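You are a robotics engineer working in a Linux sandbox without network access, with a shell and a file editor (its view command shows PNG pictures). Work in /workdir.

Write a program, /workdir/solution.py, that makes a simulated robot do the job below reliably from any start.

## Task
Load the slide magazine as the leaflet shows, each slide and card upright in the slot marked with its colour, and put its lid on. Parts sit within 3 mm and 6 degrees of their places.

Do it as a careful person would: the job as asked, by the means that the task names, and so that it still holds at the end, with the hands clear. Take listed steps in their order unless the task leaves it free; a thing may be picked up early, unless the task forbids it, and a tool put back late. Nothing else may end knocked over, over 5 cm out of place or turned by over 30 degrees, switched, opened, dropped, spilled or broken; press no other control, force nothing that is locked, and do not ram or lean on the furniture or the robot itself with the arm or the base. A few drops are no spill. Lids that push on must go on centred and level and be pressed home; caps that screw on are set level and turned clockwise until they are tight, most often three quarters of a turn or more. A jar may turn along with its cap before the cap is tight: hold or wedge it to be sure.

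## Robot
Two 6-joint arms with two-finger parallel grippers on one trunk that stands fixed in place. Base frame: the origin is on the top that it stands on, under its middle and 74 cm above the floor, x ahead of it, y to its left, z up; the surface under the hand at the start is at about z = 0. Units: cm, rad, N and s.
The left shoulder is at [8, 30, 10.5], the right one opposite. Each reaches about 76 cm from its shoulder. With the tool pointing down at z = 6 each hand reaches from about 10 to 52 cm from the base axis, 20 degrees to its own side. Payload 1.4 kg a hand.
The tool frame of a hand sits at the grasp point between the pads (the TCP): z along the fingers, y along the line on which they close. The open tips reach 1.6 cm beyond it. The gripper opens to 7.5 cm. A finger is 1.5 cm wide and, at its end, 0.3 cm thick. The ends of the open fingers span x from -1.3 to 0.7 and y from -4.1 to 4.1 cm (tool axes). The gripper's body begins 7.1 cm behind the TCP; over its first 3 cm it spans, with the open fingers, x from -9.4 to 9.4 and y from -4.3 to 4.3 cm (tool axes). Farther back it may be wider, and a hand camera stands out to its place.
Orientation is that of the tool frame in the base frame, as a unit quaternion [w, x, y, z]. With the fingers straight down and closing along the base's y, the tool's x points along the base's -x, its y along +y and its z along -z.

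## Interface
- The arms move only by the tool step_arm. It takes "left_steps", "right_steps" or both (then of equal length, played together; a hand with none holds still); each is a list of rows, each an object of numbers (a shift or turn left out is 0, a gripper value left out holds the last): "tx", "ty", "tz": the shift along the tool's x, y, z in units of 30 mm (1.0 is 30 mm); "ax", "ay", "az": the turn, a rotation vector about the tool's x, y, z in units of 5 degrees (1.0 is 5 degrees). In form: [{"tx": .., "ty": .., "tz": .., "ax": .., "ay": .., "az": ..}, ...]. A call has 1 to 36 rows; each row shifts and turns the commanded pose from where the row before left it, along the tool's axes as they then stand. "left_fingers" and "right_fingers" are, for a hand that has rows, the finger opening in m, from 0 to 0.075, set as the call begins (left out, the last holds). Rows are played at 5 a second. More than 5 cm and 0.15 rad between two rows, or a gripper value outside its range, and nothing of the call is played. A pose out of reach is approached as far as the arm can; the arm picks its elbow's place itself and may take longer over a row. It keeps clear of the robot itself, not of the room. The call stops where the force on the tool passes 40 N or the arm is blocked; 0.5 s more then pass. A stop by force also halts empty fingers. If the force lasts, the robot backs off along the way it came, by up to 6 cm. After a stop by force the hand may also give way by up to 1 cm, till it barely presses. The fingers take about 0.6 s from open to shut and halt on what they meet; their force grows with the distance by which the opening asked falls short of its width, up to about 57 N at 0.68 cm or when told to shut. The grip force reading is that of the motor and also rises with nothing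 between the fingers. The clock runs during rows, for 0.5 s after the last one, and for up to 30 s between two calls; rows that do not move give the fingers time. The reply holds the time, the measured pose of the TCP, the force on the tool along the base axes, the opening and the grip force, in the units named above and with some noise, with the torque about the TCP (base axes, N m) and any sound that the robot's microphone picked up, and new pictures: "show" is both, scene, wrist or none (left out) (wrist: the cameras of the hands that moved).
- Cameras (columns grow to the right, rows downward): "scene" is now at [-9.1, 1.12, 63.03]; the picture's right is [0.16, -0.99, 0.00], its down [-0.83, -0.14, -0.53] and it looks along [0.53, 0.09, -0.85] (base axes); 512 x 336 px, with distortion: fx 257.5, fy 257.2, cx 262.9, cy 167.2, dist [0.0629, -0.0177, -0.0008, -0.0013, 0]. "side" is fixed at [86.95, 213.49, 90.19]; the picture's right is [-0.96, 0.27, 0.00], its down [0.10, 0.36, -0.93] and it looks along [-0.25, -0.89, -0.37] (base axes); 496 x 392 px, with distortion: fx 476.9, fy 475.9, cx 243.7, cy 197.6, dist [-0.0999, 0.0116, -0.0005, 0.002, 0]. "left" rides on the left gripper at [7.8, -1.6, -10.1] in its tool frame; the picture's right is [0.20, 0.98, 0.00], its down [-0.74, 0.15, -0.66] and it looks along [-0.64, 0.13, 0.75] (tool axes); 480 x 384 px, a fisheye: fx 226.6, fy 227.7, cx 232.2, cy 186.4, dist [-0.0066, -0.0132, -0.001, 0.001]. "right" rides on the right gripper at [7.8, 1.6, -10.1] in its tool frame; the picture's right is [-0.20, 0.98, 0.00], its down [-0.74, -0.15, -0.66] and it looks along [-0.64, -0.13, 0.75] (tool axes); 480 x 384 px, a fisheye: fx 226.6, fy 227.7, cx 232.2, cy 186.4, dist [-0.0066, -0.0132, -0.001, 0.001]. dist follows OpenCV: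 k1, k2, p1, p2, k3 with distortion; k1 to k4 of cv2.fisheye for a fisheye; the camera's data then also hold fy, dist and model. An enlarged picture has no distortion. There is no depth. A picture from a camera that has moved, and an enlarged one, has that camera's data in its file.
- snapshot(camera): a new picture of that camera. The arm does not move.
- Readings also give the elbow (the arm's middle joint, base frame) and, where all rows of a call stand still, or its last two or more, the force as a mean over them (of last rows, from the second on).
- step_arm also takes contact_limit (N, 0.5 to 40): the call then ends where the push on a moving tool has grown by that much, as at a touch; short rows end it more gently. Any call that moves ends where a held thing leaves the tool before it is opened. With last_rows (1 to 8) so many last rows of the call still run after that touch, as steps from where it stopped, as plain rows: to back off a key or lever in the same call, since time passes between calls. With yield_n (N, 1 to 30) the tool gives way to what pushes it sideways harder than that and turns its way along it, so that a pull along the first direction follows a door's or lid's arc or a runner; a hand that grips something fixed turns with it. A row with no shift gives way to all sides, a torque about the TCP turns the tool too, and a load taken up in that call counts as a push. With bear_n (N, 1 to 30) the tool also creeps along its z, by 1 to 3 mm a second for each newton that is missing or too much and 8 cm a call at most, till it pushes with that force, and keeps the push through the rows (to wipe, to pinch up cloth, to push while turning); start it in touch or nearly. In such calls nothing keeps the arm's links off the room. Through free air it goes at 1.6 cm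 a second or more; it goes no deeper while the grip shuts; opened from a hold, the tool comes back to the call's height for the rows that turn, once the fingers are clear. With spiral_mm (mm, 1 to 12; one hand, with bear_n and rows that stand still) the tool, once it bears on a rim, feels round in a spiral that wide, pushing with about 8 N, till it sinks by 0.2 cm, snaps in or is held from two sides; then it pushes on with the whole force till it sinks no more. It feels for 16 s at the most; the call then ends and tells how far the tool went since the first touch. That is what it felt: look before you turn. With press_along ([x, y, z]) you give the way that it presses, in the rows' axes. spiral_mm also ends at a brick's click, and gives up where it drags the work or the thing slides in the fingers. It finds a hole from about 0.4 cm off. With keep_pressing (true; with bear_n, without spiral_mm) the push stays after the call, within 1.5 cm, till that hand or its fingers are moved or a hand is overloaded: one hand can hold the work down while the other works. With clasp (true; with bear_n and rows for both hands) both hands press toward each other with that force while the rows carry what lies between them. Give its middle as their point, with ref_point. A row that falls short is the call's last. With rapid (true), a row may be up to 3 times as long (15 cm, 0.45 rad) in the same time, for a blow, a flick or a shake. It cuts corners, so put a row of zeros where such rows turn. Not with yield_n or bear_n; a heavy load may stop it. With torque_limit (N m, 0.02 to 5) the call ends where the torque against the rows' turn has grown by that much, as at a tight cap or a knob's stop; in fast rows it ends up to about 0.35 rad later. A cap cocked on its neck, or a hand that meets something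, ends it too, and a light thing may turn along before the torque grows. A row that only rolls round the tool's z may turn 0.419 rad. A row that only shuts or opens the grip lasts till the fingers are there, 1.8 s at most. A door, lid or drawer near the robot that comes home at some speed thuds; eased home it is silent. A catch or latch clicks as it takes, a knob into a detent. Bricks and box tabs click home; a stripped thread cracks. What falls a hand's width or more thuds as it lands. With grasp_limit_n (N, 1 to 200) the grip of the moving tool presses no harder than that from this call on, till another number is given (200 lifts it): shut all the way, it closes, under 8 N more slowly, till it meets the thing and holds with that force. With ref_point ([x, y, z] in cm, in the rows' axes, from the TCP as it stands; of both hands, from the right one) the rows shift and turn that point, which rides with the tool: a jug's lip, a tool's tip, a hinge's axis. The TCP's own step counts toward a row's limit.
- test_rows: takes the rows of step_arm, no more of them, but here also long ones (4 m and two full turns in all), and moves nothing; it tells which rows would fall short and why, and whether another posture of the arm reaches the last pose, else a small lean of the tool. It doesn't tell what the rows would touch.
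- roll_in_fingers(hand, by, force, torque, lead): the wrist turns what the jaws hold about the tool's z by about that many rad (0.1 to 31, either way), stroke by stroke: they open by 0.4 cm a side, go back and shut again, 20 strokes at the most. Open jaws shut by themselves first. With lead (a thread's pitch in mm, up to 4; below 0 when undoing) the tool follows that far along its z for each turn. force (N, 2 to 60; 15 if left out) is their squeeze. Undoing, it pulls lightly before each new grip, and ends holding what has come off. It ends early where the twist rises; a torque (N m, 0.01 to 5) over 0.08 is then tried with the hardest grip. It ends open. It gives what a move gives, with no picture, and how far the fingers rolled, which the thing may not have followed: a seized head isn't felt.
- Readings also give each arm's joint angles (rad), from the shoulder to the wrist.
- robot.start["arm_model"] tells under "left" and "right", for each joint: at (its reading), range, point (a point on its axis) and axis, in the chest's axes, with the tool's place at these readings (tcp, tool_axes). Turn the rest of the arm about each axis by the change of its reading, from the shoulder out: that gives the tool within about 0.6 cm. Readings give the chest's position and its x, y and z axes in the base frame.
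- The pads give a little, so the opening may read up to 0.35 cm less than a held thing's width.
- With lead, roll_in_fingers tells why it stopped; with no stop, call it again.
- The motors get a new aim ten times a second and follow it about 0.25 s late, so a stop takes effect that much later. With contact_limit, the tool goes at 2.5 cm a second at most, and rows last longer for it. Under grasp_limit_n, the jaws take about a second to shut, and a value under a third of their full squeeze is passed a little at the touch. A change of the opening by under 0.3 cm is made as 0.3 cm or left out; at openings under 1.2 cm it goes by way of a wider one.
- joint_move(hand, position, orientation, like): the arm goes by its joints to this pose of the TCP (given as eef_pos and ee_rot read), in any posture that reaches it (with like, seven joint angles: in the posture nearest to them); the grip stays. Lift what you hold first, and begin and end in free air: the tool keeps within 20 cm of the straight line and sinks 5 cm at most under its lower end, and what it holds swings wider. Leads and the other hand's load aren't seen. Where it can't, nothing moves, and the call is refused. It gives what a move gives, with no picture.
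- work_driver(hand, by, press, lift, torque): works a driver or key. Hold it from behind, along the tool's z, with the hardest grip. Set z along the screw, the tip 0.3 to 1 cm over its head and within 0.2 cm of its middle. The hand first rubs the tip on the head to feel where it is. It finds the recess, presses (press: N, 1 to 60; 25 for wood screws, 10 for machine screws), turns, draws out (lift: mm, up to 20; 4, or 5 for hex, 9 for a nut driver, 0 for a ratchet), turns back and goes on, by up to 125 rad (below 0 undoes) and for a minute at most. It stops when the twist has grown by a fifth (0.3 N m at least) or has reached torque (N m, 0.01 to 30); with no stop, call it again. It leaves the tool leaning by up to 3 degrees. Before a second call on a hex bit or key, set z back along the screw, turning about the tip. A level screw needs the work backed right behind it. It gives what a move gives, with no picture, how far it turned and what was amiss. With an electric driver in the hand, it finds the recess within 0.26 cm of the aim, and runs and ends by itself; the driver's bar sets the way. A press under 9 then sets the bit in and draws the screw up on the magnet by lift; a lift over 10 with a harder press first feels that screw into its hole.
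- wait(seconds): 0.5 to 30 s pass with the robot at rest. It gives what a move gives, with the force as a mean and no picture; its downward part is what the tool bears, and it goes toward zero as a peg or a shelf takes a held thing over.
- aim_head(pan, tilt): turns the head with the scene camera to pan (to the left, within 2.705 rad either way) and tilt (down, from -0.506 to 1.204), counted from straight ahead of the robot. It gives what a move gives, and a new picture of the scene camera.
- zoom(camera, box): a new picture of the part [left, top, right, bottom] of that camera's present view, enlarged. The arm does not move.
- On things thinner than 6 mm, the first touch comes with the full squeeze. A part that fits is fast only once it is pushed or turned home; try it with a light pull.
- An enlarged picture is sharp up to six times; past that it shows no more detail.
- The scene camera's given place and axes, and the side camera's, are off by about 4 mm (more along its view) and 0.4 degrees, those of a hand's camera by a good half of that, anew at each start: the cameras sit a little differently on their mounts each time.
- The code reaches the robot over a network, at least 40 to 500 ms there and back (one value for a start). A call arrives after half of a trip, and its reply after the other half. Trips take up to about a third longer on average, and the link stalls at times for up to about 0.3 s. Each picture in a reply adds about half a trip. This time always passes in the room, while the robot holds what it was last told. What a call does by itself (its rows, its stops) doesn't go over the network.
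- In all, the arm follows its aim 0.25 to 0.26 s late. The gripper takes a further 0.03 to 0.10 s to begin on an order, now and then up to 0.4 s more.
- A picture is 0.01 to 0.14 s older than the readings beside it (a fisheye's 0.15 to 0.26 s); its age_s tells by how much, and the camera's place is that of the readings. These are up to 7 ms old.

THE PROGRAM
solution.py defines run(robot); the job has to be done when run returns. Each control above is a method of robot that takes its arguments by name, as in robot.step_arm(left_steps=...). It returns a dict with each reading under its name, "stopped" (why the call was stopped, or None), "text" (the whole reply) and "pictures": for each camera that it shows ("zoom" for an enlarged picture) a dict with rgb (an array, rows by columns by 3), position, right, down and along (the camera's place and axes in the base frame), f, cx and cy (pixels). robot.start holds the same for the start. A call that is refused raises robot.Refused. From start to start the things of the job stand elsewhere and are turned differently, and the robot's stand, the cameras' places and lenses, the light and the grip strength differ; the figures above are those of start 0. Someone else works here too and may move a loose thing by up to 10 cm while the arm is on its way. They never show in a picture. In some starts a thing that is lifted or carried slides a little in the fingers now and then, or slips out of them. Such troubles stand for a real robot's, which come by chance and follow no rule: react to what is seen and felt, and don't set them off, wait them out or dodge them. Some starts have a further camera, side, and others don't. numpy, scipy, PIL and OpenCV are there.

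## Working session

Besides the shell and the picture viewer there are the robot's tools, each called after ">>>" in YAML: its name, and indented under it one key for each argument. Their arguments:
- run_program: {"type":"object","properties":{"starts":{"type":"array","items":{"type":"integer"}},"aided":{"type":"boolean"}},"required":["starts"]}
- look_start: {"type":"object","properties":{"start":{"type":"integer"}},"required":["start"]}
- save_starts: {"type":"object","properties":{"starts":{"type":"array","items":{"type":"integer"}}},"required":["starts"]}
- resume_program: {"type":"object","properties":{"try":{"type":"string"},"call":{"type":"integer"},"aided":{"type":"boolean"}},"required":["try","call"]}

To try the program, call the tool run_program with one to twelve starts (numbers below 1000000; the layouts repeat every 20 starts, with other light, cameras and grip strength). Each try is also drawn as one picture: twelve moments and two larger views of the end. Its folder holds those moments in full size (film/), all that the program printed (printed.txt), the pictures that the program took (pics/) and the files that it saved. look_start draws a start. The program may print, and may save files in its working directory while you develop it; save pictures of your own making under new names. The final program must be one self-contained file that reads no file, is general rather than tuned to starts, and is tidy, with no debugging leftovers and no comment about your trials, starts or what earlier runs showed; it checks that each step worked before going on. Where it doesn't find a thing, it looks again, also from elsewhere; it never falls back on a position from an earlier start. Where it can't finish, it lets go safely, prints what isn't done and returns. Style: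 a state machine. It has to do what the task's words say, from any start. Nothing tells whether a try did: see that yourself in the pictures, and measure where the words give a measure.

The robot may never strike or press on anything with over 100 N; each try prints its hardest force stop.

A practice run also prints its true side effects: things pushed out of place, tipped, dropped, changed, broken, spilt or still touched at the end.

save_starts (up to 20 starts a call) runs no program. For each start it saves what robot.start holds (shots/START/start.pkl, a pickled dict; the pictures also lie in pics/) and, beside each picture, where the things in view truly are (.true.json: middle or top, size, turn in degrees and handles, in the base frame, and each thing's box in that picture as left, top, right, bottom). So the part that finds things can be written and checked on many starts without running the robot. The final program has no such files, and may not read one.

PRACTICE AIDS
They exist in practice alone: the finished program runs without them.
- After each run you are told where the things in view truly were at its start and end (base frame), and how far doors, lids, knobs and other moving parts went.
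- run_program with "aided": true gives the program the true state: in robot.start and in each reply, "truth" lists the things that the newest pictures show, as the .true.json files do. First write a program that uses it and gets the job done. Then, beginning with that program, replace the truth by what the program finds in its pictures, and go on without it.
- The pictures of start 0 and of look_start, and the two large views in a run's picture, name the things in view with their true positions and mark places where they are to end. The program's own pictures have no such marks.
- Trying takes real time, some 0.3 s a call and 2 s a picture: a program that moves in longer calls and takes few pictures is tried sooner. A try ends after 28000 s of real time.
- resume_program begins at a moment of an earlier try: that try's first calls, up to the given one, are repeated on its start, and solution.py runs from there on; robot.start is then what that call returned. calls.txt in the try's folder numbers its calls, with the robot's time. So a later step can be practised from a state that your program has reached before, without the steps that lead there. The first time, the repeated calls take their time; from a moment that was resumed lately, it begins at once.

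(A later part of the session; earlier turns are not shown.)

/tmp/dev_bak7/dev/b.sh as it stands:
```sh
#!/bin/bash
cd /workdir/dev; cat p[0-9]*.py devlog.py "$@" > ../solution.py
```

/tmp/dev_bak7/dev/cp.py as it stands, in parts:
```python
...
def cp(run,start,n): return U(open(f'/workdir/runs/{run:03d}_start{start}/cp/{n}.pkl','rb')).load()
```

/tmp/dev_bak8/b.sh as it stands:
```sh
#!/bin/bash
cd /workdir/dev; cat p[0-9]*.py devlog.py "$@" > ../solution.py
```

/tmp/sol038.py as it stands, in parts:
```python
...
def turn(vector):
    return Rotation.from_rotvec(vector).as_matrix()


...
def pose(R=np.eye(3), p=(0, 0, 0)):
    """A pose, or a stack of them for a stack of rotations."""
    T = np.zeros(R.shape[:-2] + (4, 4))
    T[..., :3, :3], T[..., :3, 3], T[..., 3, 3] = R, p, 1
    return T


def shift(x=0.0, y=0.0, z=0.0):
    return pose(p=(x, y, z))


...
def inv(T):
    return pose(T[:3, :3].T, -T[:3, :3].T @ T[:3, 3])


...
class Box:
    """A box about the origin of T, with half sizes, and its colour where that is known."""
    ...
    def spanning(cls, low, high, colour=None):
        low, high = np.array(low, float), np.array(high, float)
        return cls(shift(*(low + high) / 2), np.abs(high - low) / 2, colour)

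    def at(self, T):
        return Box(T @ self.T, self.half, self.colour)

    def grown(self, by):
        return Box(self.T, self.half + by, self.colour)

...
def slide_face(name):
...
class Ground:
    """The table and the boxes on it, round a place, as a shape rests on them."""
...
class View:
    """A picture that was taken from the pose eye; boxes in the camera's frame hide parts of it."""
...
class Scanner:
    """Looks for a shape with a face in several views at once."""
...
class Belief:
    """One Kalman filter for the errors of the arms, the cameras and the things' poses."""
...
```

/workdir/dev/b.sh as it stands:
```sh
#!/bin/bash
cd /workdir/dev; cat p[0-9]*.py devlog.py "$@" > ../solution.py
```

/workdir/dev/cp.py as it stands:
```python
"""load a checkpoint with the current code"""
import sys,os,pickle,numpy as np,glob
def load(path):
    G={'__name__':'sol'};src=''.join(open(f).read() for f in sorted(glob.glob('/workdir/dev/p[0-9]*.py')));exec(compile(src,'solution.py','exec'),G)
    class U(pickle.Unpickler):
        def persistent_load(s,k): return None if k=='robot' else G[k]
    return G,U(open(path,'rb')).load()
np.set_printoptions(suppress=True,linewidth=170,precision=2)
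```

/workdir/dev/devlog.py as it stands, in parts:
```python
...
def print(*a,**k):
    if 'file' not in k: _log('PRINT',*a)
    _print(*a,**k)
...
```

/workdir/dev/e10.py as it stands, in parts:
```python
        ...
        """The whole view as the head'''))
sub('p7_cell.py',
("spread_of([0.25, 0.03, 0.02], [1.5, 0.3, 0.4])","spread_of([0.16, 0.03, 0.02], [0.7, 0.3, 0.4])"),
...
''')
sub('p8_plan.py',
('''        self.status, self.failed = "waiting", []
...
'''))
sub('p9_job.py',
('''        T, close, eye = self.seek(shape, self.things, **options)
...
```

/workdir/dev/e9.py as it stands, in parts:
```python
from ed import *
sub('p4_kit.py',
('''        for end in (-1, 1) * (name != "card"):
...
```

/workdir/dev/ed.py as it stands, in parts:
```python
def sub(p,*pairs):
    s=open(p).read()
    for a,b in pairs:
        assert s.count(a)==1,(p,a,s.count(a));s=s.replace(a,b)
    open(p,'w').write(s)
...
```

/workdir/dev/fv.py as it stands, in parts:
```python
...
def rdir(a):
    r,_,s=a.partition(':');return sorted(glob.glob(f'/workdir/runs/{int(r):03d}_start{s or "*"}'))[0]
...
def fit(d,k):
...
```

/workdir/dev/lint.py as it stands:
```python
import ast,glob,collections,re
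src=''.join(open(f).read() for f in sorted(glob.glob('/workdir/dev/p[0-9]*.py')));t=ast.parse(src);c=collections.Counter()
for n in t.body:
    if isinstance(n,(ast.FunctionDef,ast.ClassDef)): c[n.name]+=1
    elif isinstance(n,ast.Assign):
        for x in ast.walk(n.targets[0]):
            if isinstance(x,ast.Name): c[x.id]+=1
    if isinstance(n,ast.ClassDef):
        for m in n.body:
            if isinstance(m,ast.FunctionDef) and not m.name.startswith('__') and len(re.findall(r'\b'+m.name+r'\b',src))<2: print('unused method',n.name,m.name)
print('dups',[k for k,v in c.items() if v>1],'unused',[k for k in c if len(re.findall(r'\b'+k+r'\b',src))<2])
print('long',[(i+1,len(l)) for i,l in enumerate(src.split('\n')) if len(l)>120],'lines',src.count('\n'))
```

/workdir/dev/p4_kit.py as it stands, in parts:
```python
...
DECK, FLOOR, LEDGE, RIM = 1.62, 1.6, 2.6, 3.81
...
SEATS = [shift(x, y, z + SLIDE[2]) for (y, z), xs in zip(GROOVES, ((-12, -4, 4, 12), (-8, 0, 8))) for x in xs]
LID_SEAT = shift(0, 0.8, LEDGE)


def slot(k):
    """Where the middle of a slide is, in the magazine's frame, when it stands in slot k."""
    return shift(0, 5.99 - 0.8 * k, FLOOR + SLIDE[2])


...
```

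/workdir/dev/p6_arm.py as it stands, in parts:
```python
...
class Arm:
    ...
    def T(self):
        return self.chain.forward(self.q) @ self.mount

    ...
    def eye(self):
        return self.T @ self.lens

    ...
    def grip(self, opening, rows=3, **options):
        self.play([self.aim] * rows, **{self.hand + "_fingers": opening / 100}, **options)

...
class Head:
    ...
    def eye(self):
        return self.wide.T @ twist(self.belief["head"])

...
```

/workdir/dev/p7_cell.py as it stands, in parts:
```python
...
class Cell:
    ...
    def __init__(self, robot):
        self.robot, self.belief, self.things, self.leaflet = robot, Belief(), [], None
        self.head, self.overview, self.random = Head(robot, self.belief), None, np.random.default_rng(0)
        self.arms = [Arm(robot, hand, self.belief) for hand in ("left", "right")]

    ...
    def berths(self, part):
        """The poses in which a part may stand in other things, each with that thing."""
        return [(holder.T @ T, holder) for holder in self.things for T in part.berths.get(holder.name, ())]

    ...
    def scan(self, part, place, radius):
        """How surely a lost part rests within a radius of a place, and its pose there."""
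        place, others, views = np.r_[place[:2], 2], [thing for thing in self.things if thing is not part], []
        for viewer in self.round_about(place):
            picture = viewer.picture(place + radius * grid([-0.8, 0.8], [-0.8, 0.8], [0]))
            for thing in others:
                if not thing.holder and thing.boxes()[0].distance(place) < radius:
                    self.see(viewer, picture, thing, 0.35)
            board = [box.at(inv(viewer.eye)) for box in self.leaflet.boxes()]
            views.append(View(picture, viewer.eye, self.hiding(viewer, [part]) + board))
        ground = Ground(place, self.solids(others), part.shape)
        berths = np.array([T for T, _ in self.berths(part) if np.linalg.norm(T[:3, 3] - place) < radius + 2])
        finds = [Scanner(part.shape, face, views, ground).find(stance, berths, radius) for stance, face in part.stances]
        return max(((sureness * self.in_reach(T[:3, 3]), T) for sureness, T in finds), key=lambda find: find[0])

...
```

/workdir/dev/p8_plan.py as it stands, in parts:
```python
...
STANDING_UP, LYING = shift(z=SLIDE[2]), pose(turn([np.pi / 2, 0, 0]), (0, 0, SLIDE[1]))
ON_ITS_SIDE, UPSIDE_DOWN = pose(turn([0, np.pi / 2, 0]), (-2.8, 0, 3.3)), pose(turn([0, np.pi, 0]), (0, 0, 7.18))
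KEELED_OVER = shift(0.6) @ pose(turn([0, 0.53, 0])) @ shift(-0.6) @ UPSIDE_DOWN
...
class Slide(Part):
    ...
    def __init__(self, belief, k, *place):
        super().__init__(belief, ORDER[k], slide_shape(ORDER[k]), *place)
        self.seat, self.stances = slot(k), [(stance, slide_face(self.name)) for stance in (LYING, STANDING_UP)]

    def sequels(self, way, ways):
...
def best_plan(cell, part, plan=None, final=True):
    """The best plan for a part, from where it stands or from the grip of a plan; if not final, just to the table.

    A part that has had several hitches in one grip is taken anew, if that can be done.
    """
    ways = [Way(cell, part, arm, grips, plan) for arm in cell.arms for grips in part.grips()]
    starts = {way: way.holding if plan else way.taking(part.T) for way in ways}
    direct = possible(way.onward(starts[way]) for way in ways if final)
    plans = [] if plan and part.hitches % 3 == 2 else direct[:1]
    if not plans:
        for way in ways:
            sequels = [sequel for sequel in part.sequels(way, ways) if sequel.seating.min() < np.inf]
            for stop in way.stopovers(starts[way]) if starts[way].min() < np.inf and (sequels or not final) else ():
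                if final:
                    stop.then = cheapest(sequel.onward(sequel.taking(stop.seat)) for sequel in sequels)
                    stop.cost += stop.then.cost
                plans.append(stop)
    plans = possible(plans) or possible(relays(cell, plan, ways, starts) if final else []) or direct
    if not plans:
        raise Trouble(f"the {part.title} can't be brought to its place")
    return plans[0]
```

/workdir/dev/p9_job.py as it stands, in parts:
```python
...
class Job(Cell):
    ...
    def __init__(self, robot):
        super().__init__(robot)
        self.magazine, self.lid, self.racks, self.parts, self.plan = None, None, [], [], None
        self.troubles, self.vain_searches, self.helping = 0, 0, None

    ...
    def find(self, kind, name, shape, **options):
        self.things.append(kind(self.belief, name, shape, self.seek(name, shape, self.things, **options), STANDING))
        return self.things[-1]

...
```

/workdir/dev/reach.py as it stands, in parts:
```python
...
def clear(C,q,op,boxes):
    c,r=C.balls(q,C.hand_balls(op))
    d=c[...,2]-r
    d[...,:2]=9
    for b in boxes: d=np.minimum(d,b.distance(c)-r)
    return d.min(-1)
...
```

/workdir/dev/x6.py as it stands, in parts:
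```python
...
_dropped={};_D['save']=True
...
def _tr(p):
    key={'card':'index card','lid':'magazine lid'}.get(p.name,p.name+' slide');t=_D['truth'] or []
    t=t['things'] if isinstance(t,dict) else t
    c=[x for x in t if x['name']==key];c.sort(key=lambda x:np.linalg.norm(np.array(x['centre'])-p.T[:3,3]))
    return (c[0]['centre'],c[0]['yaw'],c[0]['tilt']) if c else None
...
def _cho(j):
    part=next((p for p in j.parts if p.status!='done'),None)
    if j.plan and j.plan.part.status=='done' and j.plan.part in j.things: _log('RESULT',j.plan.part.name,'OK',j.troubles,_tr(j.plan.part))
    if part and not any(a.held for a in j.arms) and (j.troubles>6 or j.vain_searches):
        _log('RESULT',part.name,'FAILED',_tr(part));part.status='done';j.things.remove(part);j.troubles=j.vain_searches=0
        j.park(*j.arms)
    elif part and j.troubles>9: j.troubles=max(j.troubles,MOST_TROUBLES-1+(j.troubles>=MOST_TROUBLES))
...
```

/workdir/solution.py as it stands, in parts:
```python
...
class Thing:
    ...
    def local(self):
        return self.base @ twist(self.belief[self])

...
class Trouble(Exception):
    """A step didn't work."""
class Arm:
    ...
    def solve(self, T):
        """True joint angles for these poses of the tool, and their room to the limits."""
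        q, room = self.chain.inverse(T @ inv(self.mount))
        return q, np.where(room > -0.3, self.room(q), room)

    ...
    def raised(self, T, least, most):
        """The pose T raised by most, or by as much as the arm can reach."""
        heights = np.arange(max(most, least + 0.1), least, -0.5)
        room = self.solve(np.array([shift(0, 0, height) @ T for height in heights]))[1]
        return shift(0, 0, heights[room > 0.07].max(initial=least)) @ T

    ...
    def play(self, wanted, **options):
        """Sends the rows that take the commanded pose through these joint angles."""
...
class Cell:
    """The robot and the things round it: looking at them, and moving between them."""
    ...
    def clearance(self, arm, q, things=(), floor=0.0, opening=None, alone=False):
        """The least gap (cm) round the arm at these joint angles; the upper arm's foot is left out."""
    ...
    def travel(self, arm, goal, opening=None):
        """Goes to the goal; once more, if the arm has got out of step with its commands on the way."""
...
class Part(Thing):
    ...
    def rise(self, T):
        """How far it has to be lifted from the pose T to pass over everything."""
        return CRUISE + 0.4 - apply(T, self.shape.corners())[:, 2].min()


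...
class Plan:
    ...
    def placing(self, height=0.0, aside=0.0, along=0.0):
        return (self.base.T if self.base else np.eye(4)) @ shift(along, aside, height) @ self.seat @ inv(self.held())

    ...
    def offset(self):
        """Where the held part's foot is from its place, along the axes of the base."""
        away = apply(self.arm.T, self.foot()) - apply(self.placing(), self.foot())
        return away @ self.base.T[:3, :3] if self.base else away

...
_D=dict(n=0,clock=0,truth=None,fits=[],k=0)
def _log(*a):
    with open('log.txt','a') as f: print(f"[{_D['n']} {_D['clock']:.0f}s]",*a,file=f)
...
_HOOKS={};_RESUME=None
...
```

```bash
cd /workdir/dev; cat fv.py | head -40; cat sv.py | head -40; df -h /workdir | tail -1; du -sh ../runs; grep TRUTH ../runs/042_start5506/log.txt | cut -c1-600
```

```text
"""fv.py run[:start] cols scale fit numbers -> v/a.png"""
from lib import *
def rdir(a):
    r,_,s=a.partition(':');return sorted(glob.glob(f'/workdir/runs/{int(r):03d}_start{s or "*"}'))[0]
def pic(d,n):
    calls=[int(l.split()[0]) for l in open(d+'/calls.txt') if l.split()[-1] in('zoom','snapshot','aim_head')]
    fs=sorted((f for f in glob.glob(f'{d}/pics/*.png') if '/000_' not in f),key=lambda f:int(os.path.basename(f).split('_')[0]))
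    f=fs[calls.index(n)-len(calls)]
    c=json.load(open(f[:-3]+'json'));c['rgb']=cv2.imread(f)[...,::-1].copy();return Picture(c)
def shape_of(n): return {'magazine':magazine_shape,'rack':rack_shape,'lid':lid_shape}.get(n,lambda:slide_shape(n))()
def fit(d,k):
    z=dict(np.load(f'{d}/fits/{k:04d}.npz'));z['name']=str(z['name']);z['pic']=pic(d,int(z['n']))
    hide=[Box(h[:16].reshape(4,4),h[16:]) for h in z['hide']];shape=shape_of(z['name']);kids=list(zip(z.get('kids',[]),z.get('kidT',[])))
    if z['name']=='rack' and 'kids' not in z:
        from reach import SEAT
        rk='A' if (z['eye']@z['T'])[0,3]>40 else 'B';keep=[]
        for b in hide:
            L=inv(z['T'])@b.T
            if abs(b.half[1]-.13)<.01 and abs(abs(L[1,3])-3.3)<.5 and abs(L[0,3])<14:
                if b.half[0]>2: kids+=[(n.rstrip('AB'),shift(x,3.3 if u else -3.3,4.5 if u else 3.3)) for n,(r,x,u) in SEAT.items() if r==rk and abs(x-L[0,3])<1 and u==(L[1,3]>0)]
            else: keep.append(b)
        hide=keep
    if kids: shape=loaded(shape,[(str(n),T) for n,T in kids])
    z['F']=Fitter(z['pic'],shape,z['T'],hide);return z
if __name__=='__main__':
    d=rdir(sys.argv[1]);ims=[];s=float(sys.argv[3])
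    for a in sys.argv[4:]:
        z=fit(d,int(a.rstrip('r')));im=cv2.resize(z['pic'].rgb[...,::-1],None,fx=s,fy=s,interpolation=cv2.INTER_CUBIC if s>1 else cv2.INTER_AREA)
        if os.environ.get('REFIT'): m=z['F'].find(z['S']);z['fit'],z['score']=m.T,m.score
        if a[-1]!='r': draw(z['F'],z['T'],s,im,(0,0,255));draw(z['F'],z['fit'],s,im)
        ims.append(cv2.putText(im,f"{a} {z['name']} {z['score']:.2f}",(3,16),0,.5,(255,0,255),2))
    mont(ims,int(sys.argv[2]),'/workdir/v/a.png')
"""offline survey cases: first head view of each recorded run"""
from fv import *
from cp import U
def cases(runs=(21,22,23)):
    for r in runs:
        for d in sorted(glob.glob(f'/workdir/runs/{r:03d}_start*')):
            n=min(int(os.path.basename(f)[:-4]) for f in glob.glob(d+'/cp/*.pkl'))
            try: job=U(open(f'{d}/cp/{n}.pkl','rb')).load()
            except Exception as e: print(d,e);continue
            heads=[int(l.split()[0]) for l in open(d+'/calls.txt') if l.split()[-1]=='aim_head' and int(l.split()[0])<min(n,30)]
            ps=[]
            for h in heads:
                p=pic(d,h)
                if not any(apart(p.T,o.T)[1]<.05 for o in ps): ps.append(p)
            yield d,job,ps
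def rank(places,T,sym=np.pi):
    for i,P in enumerate(places):
        if np.linalg.norm(P[:2,3]-T[:2,3])<4 and abs(wrap(heading(P)-heading(T),sym))<.6: return i
    return -1
if __name__=='__main__':
    for d,job,ps in cases():
        racks=[t for t in job.things if t.name=='rack'];full=loaded(rack_shape(),[("slide",s) for s in SEATS]);out=[]
        for p in ps:
            L=sweep(p,p.T,lid_shape(),20);M=sweep(p,p.T,magazine_shape(),10);R=sweep(p,p.T,full,10);F=sweep(p,p.T,leaflet_shape(),10,0)
            out.append(dict(lid=rank(L,job.lid.T),mag=rank(M,job.magazine.T),racks=[rank(R,r.T) for r in racks],leaf=rank(F,job.leaflet.T)))
        print(d.split('/')[-1],out,flush=True)
/dev/vda        252G   16G   66G  20% /
9.8G	../runs
[2109 3963s] TRUTH [{'name': 'slide magazine', 'centre': [40.2, 16.0, 1.9], 'size': [10.8, 16.5, 3.8], 'yaw': -140.0, 'tilt': 0, 'foot_top_z': [0.0, 3.8]}, {'name': 'index card', 'centre': [37.3, 19.4, 4.6], 'size': [5.0, 0.3, 5.9], 'yaw': 40.0, 'tilt': 0, 'foot_top_z': [1.6, 7.5]}, {'name': 'yellow slide', 'centre': [37.8, 18.8, 4.1], 'size': [5.0, 0.3, 5.0], 'yaw': 40.0, 'tilt': 0, 'foot_top_z': [1.6, 6.6]}, {'name': 'blue slide', 'centre': [38.3, 18.2, 4.1], 'size': [5.0, 0.3, 5.0], 'yaw': 40.0, 'tilt': 0, 'foot_top_z': [1.6, 6.6]}, {'name': 'white slide', 'centre': [38.9, 17.6, 4.1], 'size
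```

```bash
cd /workdir/dev; export OMP_NUM_THREADS=1; cat > /tmp/e.py <<'E'
from ed import sub
sub('p4_kit.py',
('''LID_SEAT = shift(0, 0.8, LEDGE)
''','''LID_SEAT = shift(0, 0.8, LEDGE)
MAGAZINE_WALLS = [Box.spanning(low, high) for low, high in (
    ((-5.4, -8.25, 0), (5.4, 8.25, DECK)), ((-3, -5.2, 0), (-2.3, 6.8, 3.6)), ((2.3, -5.2, 0), (3, 6.8, 3.6)),
    ((-3, -5.3, 0), (3, -4.7, 3.6)), ((-3, 6.3, 0), (3, 6.9, 3.6)))]
'''))
sub('p7_cell.py',
('''        self.robot, self.belief, self.things, self.leaflet = robot, Belief(), [], None
''','''        self.robot, self.belief, self.things, self.leaflet, self.magazine = robot, Belief(), [], None, None
'''),
('''        ground = Ground(place, self.solids(others), part.shape)
''','''        solids = self.solids([thing for thing in others if thing is not self.magazine])
        ground = Ground(place, solids + [box.at(self.magazine.T) for box in MAGAZINE_WALLS], part.shape)
'''))
sub('p9_job.py',
('''        self.magazine, self.lid, self.racks, self.parts, self.plan = None, None, [], [], None
''','''        self.lid, self.racks, self.parts, self.plan = None, [], [], None
'''))
sub('p8_plan.py',
('''ON_ITS_SIDE, UPSIDE_DOWN =''','''ON_A_CORNER = STANDING_UP @ pose(turn([0, np.pi / 4, 0]))
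ON_ITS_SIDE, UPSIDE_DOWN ='''),
('''        self.seat, self.stances = slot(k), [(stance, slide_face(self.name)) for stance in (LYING, STANDING_UP)]
''','''        self.seat = slot(k)
        self.stances = [(stance, slide_face(self.name)) for stance in (LYING, STANDING_UP, ON_A_CORNER)]
'''),
('''    if not plans:
        for way in ways:
''','''    if not plans or plans[0].grip.cost > 2.5:
        for way in ways:
'''))
E
PYTHONPATH=. python3 /tmp/e.py; python3 lint.py; head -12 lib.py; cat > t6.py <<'E'
from fv import *
import cp
G,j=cp.load('/workdir/runs/043_start5810/cp/295.pkl');d=rdir('43:5810');part=j.parts[9];others=[t for t in j.things if t is not part]
for ks,radius in ((range(259,264),11.4),(range(264,269),7.4)):
    views=[]
    for k in ks:
        z=fit(d,k);eye=j.magazine.T@inv(z['fit']);hide=[b for b in z['F'].hiding if np.linalg.norm((eye@b.T)[:3,3]-part.T[:3,3])>.5]+[b.at(z['fit']).grown(-.02) for b in j.magazine.shape.boxes]
        views.append(View(z['pic'],eye,hide))
    place=np.r_[part.T[:2,3],2]
    for hollow in (0,1):
        solids=j.solids([t for t in others if t is not j.magazine])+[b.at(j.magazine.T) for b in (MAGAZINE_WALLS if hollow else j.magazine.shape.boxes)]
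        g=Ground(place,solids,part.shape);berths=np.array([T for T,_ in j.berths(part) if np.linalg.norm(T[:3,3]-place)<radius+2])
        for st in (LYING,STANDING_UP,ON_A_CORNER):
            t=time.time();s,T=Scanner(part.shape,slide_face('red'),views,g).find(st,berths,radius);L=inv(j.magazine.T)@T
            print(radius,hollow,f'{s:.2f} {time.time()-t:.0f}s',T[:3,3].round(1),'n',L[:3,1].round(2),'up',L[:3,2].round(2))
E
python3 t6.py
```

```text
dups [] unused []
long [] lines 2267
import os,glob,json,pickle,sys,time
D0=os.path.dirname(os.path.abspath(__file__)) if '__file__' in globals() else '/workdir/dev'
for _f in sorted(glob.glob('/workdir/dev/p[0-9]*.py')): exec(compile(open(_f).read(),_f,'exec'))
from mont import mont
from truth import truth,start
def rundir(run): return glob.glob(f'/workdir/runs/{run:03d}_*')[0]
def load(run,n):
    f=glob.glob(f'{rundir(run)}/pics/{n:03d}_*.png')[0]
    c=json.load(open(f[:-3]+'json'));c['rgb']=cv2.imread(f)[...,::-1].copy();return Picture(c)
def draw(F,T,s=2,im=None,col=(0,255,0)):
    if im is None: im=cv2.resize(F.picture.rgb[...,::-1],None,fx=s,fy=s,interpolation=cv2.INTER_CUBIC)
    e,span,n=F.pieces(T);uv=F.picture.pixels(apply(T,e[:,:3]))
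11.4 0 0.03 9s [26.8 34.9  6. ] n [-0.52 -0.65  0.54] up [0.48 0.3  0.82]
11.4 0 0.04 8s [24.8 37.   4.2] n [ 0.13  0.98 -0.16] up [ 0.13 -0.18 -0.98]
11.4 0 0.05 8s [26.6 35.   6.9] n [ 0.31 -0.95 -0.08] up [0.67 0.16 0.72]
11.4 1 0.08 9s [26.3 35.7  1.7] n [ 0.04 -0.06  1.  ] up [-1.    0.01  0.04]
11.4 1 0.21 12s [27.9 33.7  5.1] n [-0.24  0.97 -0.03] up [0.63 0.18 0.76]
11.4 1 0.21 12s [27.9 33.7  5.2] n [ 0.23 -0.97  0.01] up [0.64 0.16 0.75]
7.4 0 0.06 12s [28.2 33.4  4.2] n [-0.04  1.    0.03] up [-0.02  0.03 -1.  ]
7.4 0 0.06 12s [28.2 33.4  4.2] n [-0.04  1.    0.03] up [-0.02  0.03 -1.  ]
7.4 0 0.06 12s [28.2 33.4  4.2] n [-0.04  1.    0.03] up [-0.02  0.03 -1.  ]
7.4 1 0.09 11s [25.7 35.   1.7] n [0.04 0.04 1.  ] up [-1.    0.01  0.04]
7.4 1 0.20 12s [27.9 33.7  5.1] n [ 0.23 -0.97 -0.01] up [0.66 0.15 0.74]
7.4 1 0.21 12s [28.  33.7  5.1] n [-0.22  0.97  0.  ] up [0.64 0.14 0.76]
```

```bash
cd /workdir/dev; cat > x12.py <<'E'
# practice: every slide is let go once over the magazine
def _car2(j):
    plan,arm,part=j.plan,j.plan.arm,j.plan.part;k=j.parts.index(part)
    if k in _dropped or k==14 or not plan.base: return
    _dropped[k]=1;j.troubles=0;j.vain_searches=0
    R=np.random.default_rng(k+int(abs(j.magazine.T[0,3])*1000))
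    over=plan.placing(0,part.descent[0][1]);top=arm.raised(over,part.clear,part.rise(over@part.local))
    off=R.normal(size=2)*R.choice([.4,1.2,2.2]);goal=shift(*off,R.uniform(0,1.5))@top@part.local@pose(turn(R.normal(size=3)*R.choice([.03,.15])))@inv(part.local)
    q,room=arm.solve(goal)
    if room<.05 or j.clearance(arm,q,j.things)<.5: q=arm.solve(top)[0]
    j.travel(arm,q)
    arm.play([arm.aim]*3,**{arm.hand+'_fingers':min(7.5,plan.grip.width+R.choice([.5,1.5]))/100});arm.grip(0)
    _log('DROP',part.name,np.round(plan.offset(),1),np.round(part.T[:3,3],1))
    raise Trouble('practice drop')
def _cho3(j):
    part=next((p for p in j.parts if p.status!='done'),None)
    if part and not any(a.held for a in j.arms) and (j.troubles>6 or j.vain_searches):
        t=_tr(part)
        if t is None or np.hypot(*(np.array(t[0][:2])-j.magazine.T[:2,3]))<7 and t[0][2]>2: _log('RESULT',part.name,'FAILED',t);return False
    return _cho(j)
_HOOKS.update(carry=_car2,choose=_cho3)
_Vi=View.__init__;_scene=[]
def _Vi2(s,picture,eye,hiding): _Vi(s,picture,eye,hiding);_scene.append((_D['n'],eye,[np.r_[b.T.ravel(),b.half] for b in hiding]))
View.__init__=_Vi2
_sc3=Cell.scan
def _sc4(self,part,place,radius):
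    _scene.clear();r=_sc3(self,part,place,radius);_os.makedirs('scenes',exist_ok=True);others=[t for t in self.things if t is not part and t is not self.magazine]
    _pickle.dump(dict(name=part.name,place=place,radius=radius,views=list(_scene),solids=[np.r_[b.T.ravel(),b.half] for b in self.solids(others)],magazine=self.magazine.T,berths=np.array([T for T,_ in self.berths(part)]),found=r,truth=_tr(part),all=_D['truth']),open(f"scenes/{_D['n']:04d}.pkl",'wb'));return r
Cell.scan=_sc4
E
./b.sh x6.py x12.py; python3 -c "import ast;ast.parse(open('/workdir/solution.py').read())"
```

```text
(no output)
```

>>> run_program:
  starts: [6800,6904,7011,7115]
  aided: true

```text
start 6800: the program ran to its end; ended at 4506 s after 1439 calls; force stops 0; side effects: none; picture: runs/044_start6800/film.png
truly, at the start (base frame, cm): slide magazine middle [36.6, 18.8, 1.9], turned -133.0 degrees; index card middle [11.4, -4.8, 3.8], turned -136.0 degrees; yellow slide middle [23.0, 6.2, 3.3], turned -136.0 degrees; blue slide middle [17.2, 0.7, 3.3], turned -136.0 degrees; white slide middle [24.6, -1.3, 4.5], turned -136.0 degrees; red slide middle [65.6, 32.6, 4.5], turned -151.0 degrees; teal slide middle [30.4, 4.2, 4.5], turned -136.0 degrees; black slide middle [28.7, 11.8, 3.3], turned -136.0 degrees; index card middle [58.9, 36.5, 3.8], turned -151.0 degrees; orange slide middle [65.9, 40.3, 3.3], turned -151.0 degrees; purple slide middle [18.8, -6.8, 4.5], turned -136.0 degrees; green slide middle [51.9, 32.6, 3.3], turned -151.0 degrees; pink slide middle [51.6, 24.9, 4.5], turned -151.0 degrees; grey slide middle [58.6, 28.8, 4.5], turned -151.0 degrees; brown slide middle [44.9, 28.7, 3.3], turned -151.0 degrees; magazine lid middle [29.6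, -13.2, 3.6], turned 132.0 degrees
truly, at the end (base frame, cm): slide magazine middle [36.4, 18.6, 1.9], turned -134.0 degrees; index card middle [38.4, 16.1, 5.3], turned 61.0 degrees; yellow slide middle [45.6, 34.5, 2.5], turned 51.0 degrees; blue slide middle [34.3, 20.6, 4.1], turned -134.0 degrees; white slide middle [34.9, 20.0, 4.1], turned 46.0 degrees; red slide middle [35.4, 19.5, 4.1], turned 46.0 degrees; teal slide middle [41.4, 40.8, 0.2], turned -22.0 degrees; black slide middle [36.1, 19.0, 4.1], turned -134.0 degrees; index card middle [37.2, 17.8, 4.6], turned -134.0 degrees; orange slide middle [37.7, 17.3, 4.1], turned -134.0 degrees; purple slide middle [34.4, 13.0, 1.8], turned -46.0 degrees; green slide middle [38.4, 16.8, 4.1], turned 46.0 degrees; pink slide middle [51.7, 24.9, 4.5], turned -151.0 degrees; grey slide middle [40.0, 15.0, 4.1], turned -134.0 degrees; brown slide middle [33.8, 21.1, 4.1], turned -134.0 degrees; magazine lid middle [29.6, -13.2, 3.6], turned 132.0 degrees
Trouble: practice drop
Trouble: practice drop
Trouble: the grey slide isn't in its seat
Trouble: the fingers missed the grey slide
Trouble: the fingers missed the grey slide
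Trouble: the fingers missed the grey slide
Trouble: the fingers missed the grey slide
Trouble: practice drop
Trouble: practice drop
Trouble: the purple slide stands beside its seat
Trouble: practice drop
Trouble: practice drop
Trouble: practice drop
Trouble: practice drop
Trouble: the teal slide isn't in its seat
Trouble: practice drop
Trouble: practice drop
Trouble: the white slide stands beside its seat
Trouble: the white slide can't be brought to its place
Trouble: practice drop
Trouble: the blue slide stands beside its seat
Trouble: the blue slide can't be brought to its place
Trouble: practice drop
Trouble: the yellow slide stands beside its seat
Trouble: the yellow slide can't be brought to its place
Trouble: the card isn't where it was
Trouble: the card isn't where it was
Trouble: the card isn't where it was

start 6904: the program ran to its end; ended at 2092 s after 643 calls; force stops 0; side effects: none; picture: runs/044_start6904/film.png
truly, at the start (base frame, cm): slide magazine middle [30.3, -26.6, 1.9], turned -37.0 degrees; index card middle [55.5, -55.8, 3.8], turned -35.0 degrees; yellow slide middle [42.4, -46.5, 3.3], turned -35.0 degrees; blue slide middle [49.0, -51.2, 3.3], turned -35.0 degrees; white slide middle [49.5, -43.5, 4.5], turned -35.0 degrees; red slide middle [13.8, 7.4, 4.5], turned -38.0 degrees; teal slide middle [43.0, -38.8, 4.5], turned -35.0 degrees; black slide middle [35.9, -41.9, 3.3], turned -35.0 degrees; index card middle [12.9, -0.3, 3.8], turned -38.0 degrees; orange slide middle [6.6, 4.6, 3.3], turned -38.0 degrees; purple slide middle [56.0, -48.1, 4.5], turned -35.0 degrees; green slide middle [19.3, -5.2, 3.3], turned -38.0 degrees; pink slide middle [26.5, -2.4, 4.5], turned -38.0 degrees; grey slide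 middle [20.1, 2.5, 4.5], turned -38.0 degrees; brown slide middle [25.6, -10.1, 3.3], turned -38.0 degrees; magazine lid middle [62.9, -34.3, 3.6], turned 98.0 degrees
truly, at the end (base frame, cm): slide magazine middle [30.3, -26.5, 1.9], turned -37.0 degrees; index card middle [55.5, -55.8, 3.8], turned -36.0 degrees; yellow slide middle [42.4, -46.5, 3.3], turned -36.0 degrees; blue slide middle [48.9, -51.2, 3.3], turned -36.0 degrees; white slide middle [49.5, -43.5, 4.5], turned -36.0 degrees; red slide middle [13.8, 7.4, 4.5], turned -37.0 degrees; teal slide middle [43.0, -38.8, 4.5], turned -36.0 degrees; black slide middle [35.9, -41.9, 3.3], turned -36.0 degrees; index card middle [13.0, -0.2, 3.8], turned -37.0 degrees; orange slide middle [29.1, -28.6, 2.9], turned 53.0 degrees; purple slide middle [32.0, -24.4, 4.1], turned -38.0 degrees; green slide middle [32.4, -23.7, 4.1], turned -37.0 degrees; pink slide middle [48.6, -36.5, 0.4], turned -138.0 degrees; grey slide middle [53.0, -35.7, 0.2], turned 132.0 degrees; brown slide middle [33.0, -23.1, 4.1], turned 143.0 degrees; magazine lid middle [62.9, -34.3, 3.6], turned 98.0 degrees
Trouble: practice drop
Trouble: practice drop
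Trouble: practice drop
Trouble: practice drop
Trouble: the green slide stands beside its seat
Trouble: the green slide can't be brought to its place
Trouble: practice drop
Trouble: the purple slide isn't in its seat
Trouble: the right arm was stopped: stopped in row 8 (right hand): the held thing left the tool; the commanded pose is now the measured one
Trouble: the right arm was stopped: stopped in row 8 (right hand): the held thing left the tool; the commanded pose is now the measured one
Trouble: practice drop
Trouble: the fingers missed the orange slide
Trouble: the fingers missed the orange slide
Trouble: the fingers missed the orange slide
Trouble: the right arm was stopped: stopped in row 4 (right hand): the held thing left the tool; the commanded pose is now the measured one
Trouble: the orange slide isn't where it was
Trouble: the fingers missed the orange slide
Trouble: the right arm was stopped: stopped in row 4 (right hand): the held thing left the tool; the commanded pose is now the measured one

start 7011: the program ran to its end; ended at 5426 s after 2033 calls; force stops 0; side effects: none; picture: runs/044_start7011/film.png
truly, at the start (base frame, cm): slide magazine middle [39.3, 17.6, 1.9], turned -130.0 degrees; index card middle [8.1, -7.2, 3.8], turned -129.0 degrees; yellow slide middle [18.2, 5.2, 3.3], turned -129.0 degrees; blue slide middle [13.1, -1.0, 3.3], turned -129.0 degrees; white slide middle [20.8, -2.1, 4.5], turned -129.0 degrees; red slide middle [70.1, 31.7, 4.5], turned -145.0 degrees; teal slide middle [25.8, 4.1, 4.5], turned -129.0 degrees; black slide middle [23.2, 11.4, 3.3], turned -129.0 degrees; index card middle [63.0, 34.8, 3.8], turned -145.0 degrees; orange slide middle [69.6, 39.4, 3.3], turned -145.0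 degrees; purple slide middle [15.7, -8.3, 4.5], turned -129.0 degrees; green slide middle [56.4, 30.3, 3.3], turned -145.0 degrees; pink slide middle [56.9, 22.6, 4.5], turned -145.0 degrees; grey slide middle [63.5, 27.1, 4.5], turned -145.0 degrees; brown slide middle [49.9, 25.7, 3.3], turned -145.0 degrees; magazine lid middle [33.6, -14.1, 3.6], turned -21.0 degrees
truly, at the end (base frame, cm): slide magazine middle [39.6, 17.4, 1.9], turned -129.0 degrees; index card middle [41.0, 16.7, 5.2], turned 70.0 degrees; yellow slide middle [36.7, 19.7, 4.1], turned -129.0 degrees; blue slide middle [37.3, 19.2, 4.1], turned 51.0 degrees; white slide middle [37.9, 18.7, 4.1], turned -129.0 degrees; red slide middle [38.6, 18.3, 4.1], turned 51.0 degrees; teal slide middle [39.2, 17.7, 4.1], turned 51.0 degrees; black slide middle [39.9, 17.3, 4.1], turned -129.0 degrees; index card middle [36.1, 20.2, 4.6], turned -129.0 degrees; orange slide middle [41.2, 16.2, 4.1], turned 51.0 degrees; purple slide middle [41.7, 15.7, 4.1], turned -129.0 degrees; green slide middle [42.3, 15.2, 4.1], turned -129.0 degrees; pink slide middle [43.0, 14.8, 4.1], turned -129.0 degrees; grey slide middle [43.6, 14.2, 4.1], turned 52.0 degrees; brown slide middle [44.3, 13.7, 4.1], turned 51.0 degrees; magazine lid middle [35.6, 50.3, 3.6], turned 124.0 degrees
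Trouble: practice drop
Trouble: the brown slide isn't in its seat
Trouble: practice drop
Trouble: the grey slide stands beside its seat
Trouble: the grey slide can't be brought to its place
Trouble: the grey slide isn't in its seat
Trouble: practice drop
Trouble: practice drop
Trouble: the fingers missed the green slide
Trouble: practice drop
Trouble: the purple slide stands beside its seat
Trouble: the purple slide can't be brought to its place
Trouble: practice drop
Trouble: practice drop
Trouble: practice drop
Trouble: the black slide doesn't go in
Trouble: the black slide can't be seated as it is held
Trouble: practice drop
Trouble: the teal slide doesn't go in
Trouble: the left arm was stopped: stopped in row 7 (left hand): the arm was blocked (hand on something outside); the commanded pose is now the measured one
Trouble: practice drop
Trouble: practice drop
Trouble: the white slide stands beside its seat
Trouble: the white slide can't be brought to its place
Trouble: practice drop
Trouble: the blue slide stands beside its seat
Trouble: the blue slide can't be brought to its place
Trouble: practice drop
Trouble: the yellow slide stands beside its seat
Trouble: the yellow slide can't be brought to its place
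Trouble: the yellow slide isn't where it was
Trouble: practice drop
Trouble: the card isn't in its seat
Trouble: the lid doesn't go in
Trouble: the lid doesn't go in
Trouble: the lid doesn't go in
Trouble: the lid doesn't go in
The magazine is loaded and its lid is on.

start 7115: the program ran to its end; ended at 815 s after 299 calls; force stops 0; side effects: pw slide pink is still touched; picture: runs/044_start7115/film.png
truly, at the start (base frame, cm): slide magazine middle [39.7, 16.4, 1.9], turned -142.0 degrees; index card middle [10.8, -9.5, 3.8], turned -123.0 degrees; yellow slide middle [19.5, 4.0, 3.3], turned -123.0 degrees; blue slide middle [15.1, -2.8, 3.3], turned -123.0 degrees; white slide middle [22.9, -3.0, 4.5], turned -123.0 degrees; red slide middle [61.9, 42.8, 4.5], turned -121.0 degrees; teal slide middle [27.2, 3.8, 4.5], turned -123.0 degrees; black slide middle [23.8, 10.7, 3.3], turned -123.0 degrees; index card middle [54.2, 42.7, 3.8], turned -121.0 degrees; orange slide middle [58.3, 49.6, 3.3], turned -121.0 degrees; purple slide middle [18.5, -9.7, 4.5], turned -123.0 degrees; green slide middle [50.0, 35.9, 3.3], turned -121.0 degrees; pink slide middle [53.6, 29.1, 4.5], turned -121.0 degrees; grey slide middle [57.8, 35.9, 4.5], turned -121.0 degrees; brown slide middle [45.9, 29.0, 3.3], turned -121.0 degrees; magazine lid middle [31.9, -12.4, 3.6], turned -150.0 degrees
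truly, at the end (base frame, cm): slide magazine middle [39.7, 16.4, 1.9], turned -142.0 degrees; index card middle [10.8, -9.5, 3.8], turned -123.0 degrees; yellow slide middle [19.5, 4.0, 3.3], turned -123.0 degrees; blue slide middle [15.1, -2.8, 3.3], turned -123.0 degrees; white slide middle [22.9, -3.0, 4.5], turned -123.0 degrees; red slide middle [62.0, 42.7, 4.5], turned -121.0 degrees; teal slide middle [27.2, 3.8, 4.5], turned -123.0 degrees; black slide middle [23.8, 10.7, 3.3], turned -123.0 degrees; index card middle [54.3, 42.7, 3.8], turned -121.0 degrees; orange slide middle [58.4, 49.5, 3.3], turned -121.0 degrees; purple slide middle [18.5, -9.7, 4.5], turned -123.0 degrees; green slide middle [50.2, 35.8, 3.3], turned -121.0 degrees; pink slide middle [34.5, -9.8, 13.4], turned 23.0 degrees; grey slide middle [42.8, 12.3, 4.1], turned 39.0 degrees; brown slide middle [43.4, 11.8, 4.1], turned 38.0 degrees; magazine lid middle [31.9, -12.4, 3.6], turned -150.0 degrees
Trouble: practice drop
Trouble: the brown slide isn't in its seat
Trouble: practice drop
Trouble: practice drop
Trouble: the left arm is held up
Trouble: it found no way there; nothing moved
Trouble: it found no way there; nothing moved
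Trouble: it found no way there; nothing moved
Trouble: it found no way there; nothing moved
Trouble: it found no way there; nothing moved
Trouble: it found no way there; nothing moved
Trouble: it found no way there; nothing moved
Trouble: it found no way there; nothing moved
Trouble: it found no way there; nothing moved
Trouble: it found no way there; nothing moved
Trouble: it found no way there; nothing moved
Trouble: it found no way there; nothing moved
Trouble: it found no way there; nothing moved
Trouble: it found no way there; nothing moved
Trouble: it found no way there; nothing moved
Trouble: it found no way there; nothing moved
Trouble: it found no way there; nothing moved
Trouble: it found no way there; nothing moved
Trouble: it found no way there; nothing moved
Trouble: it found no way there; nothing moved
Not in place: pink slide, green slide, purple slide, orange slide, card, black slide, teal slide, red slide, white slide, blue slide, yellow slide, card, lid
```

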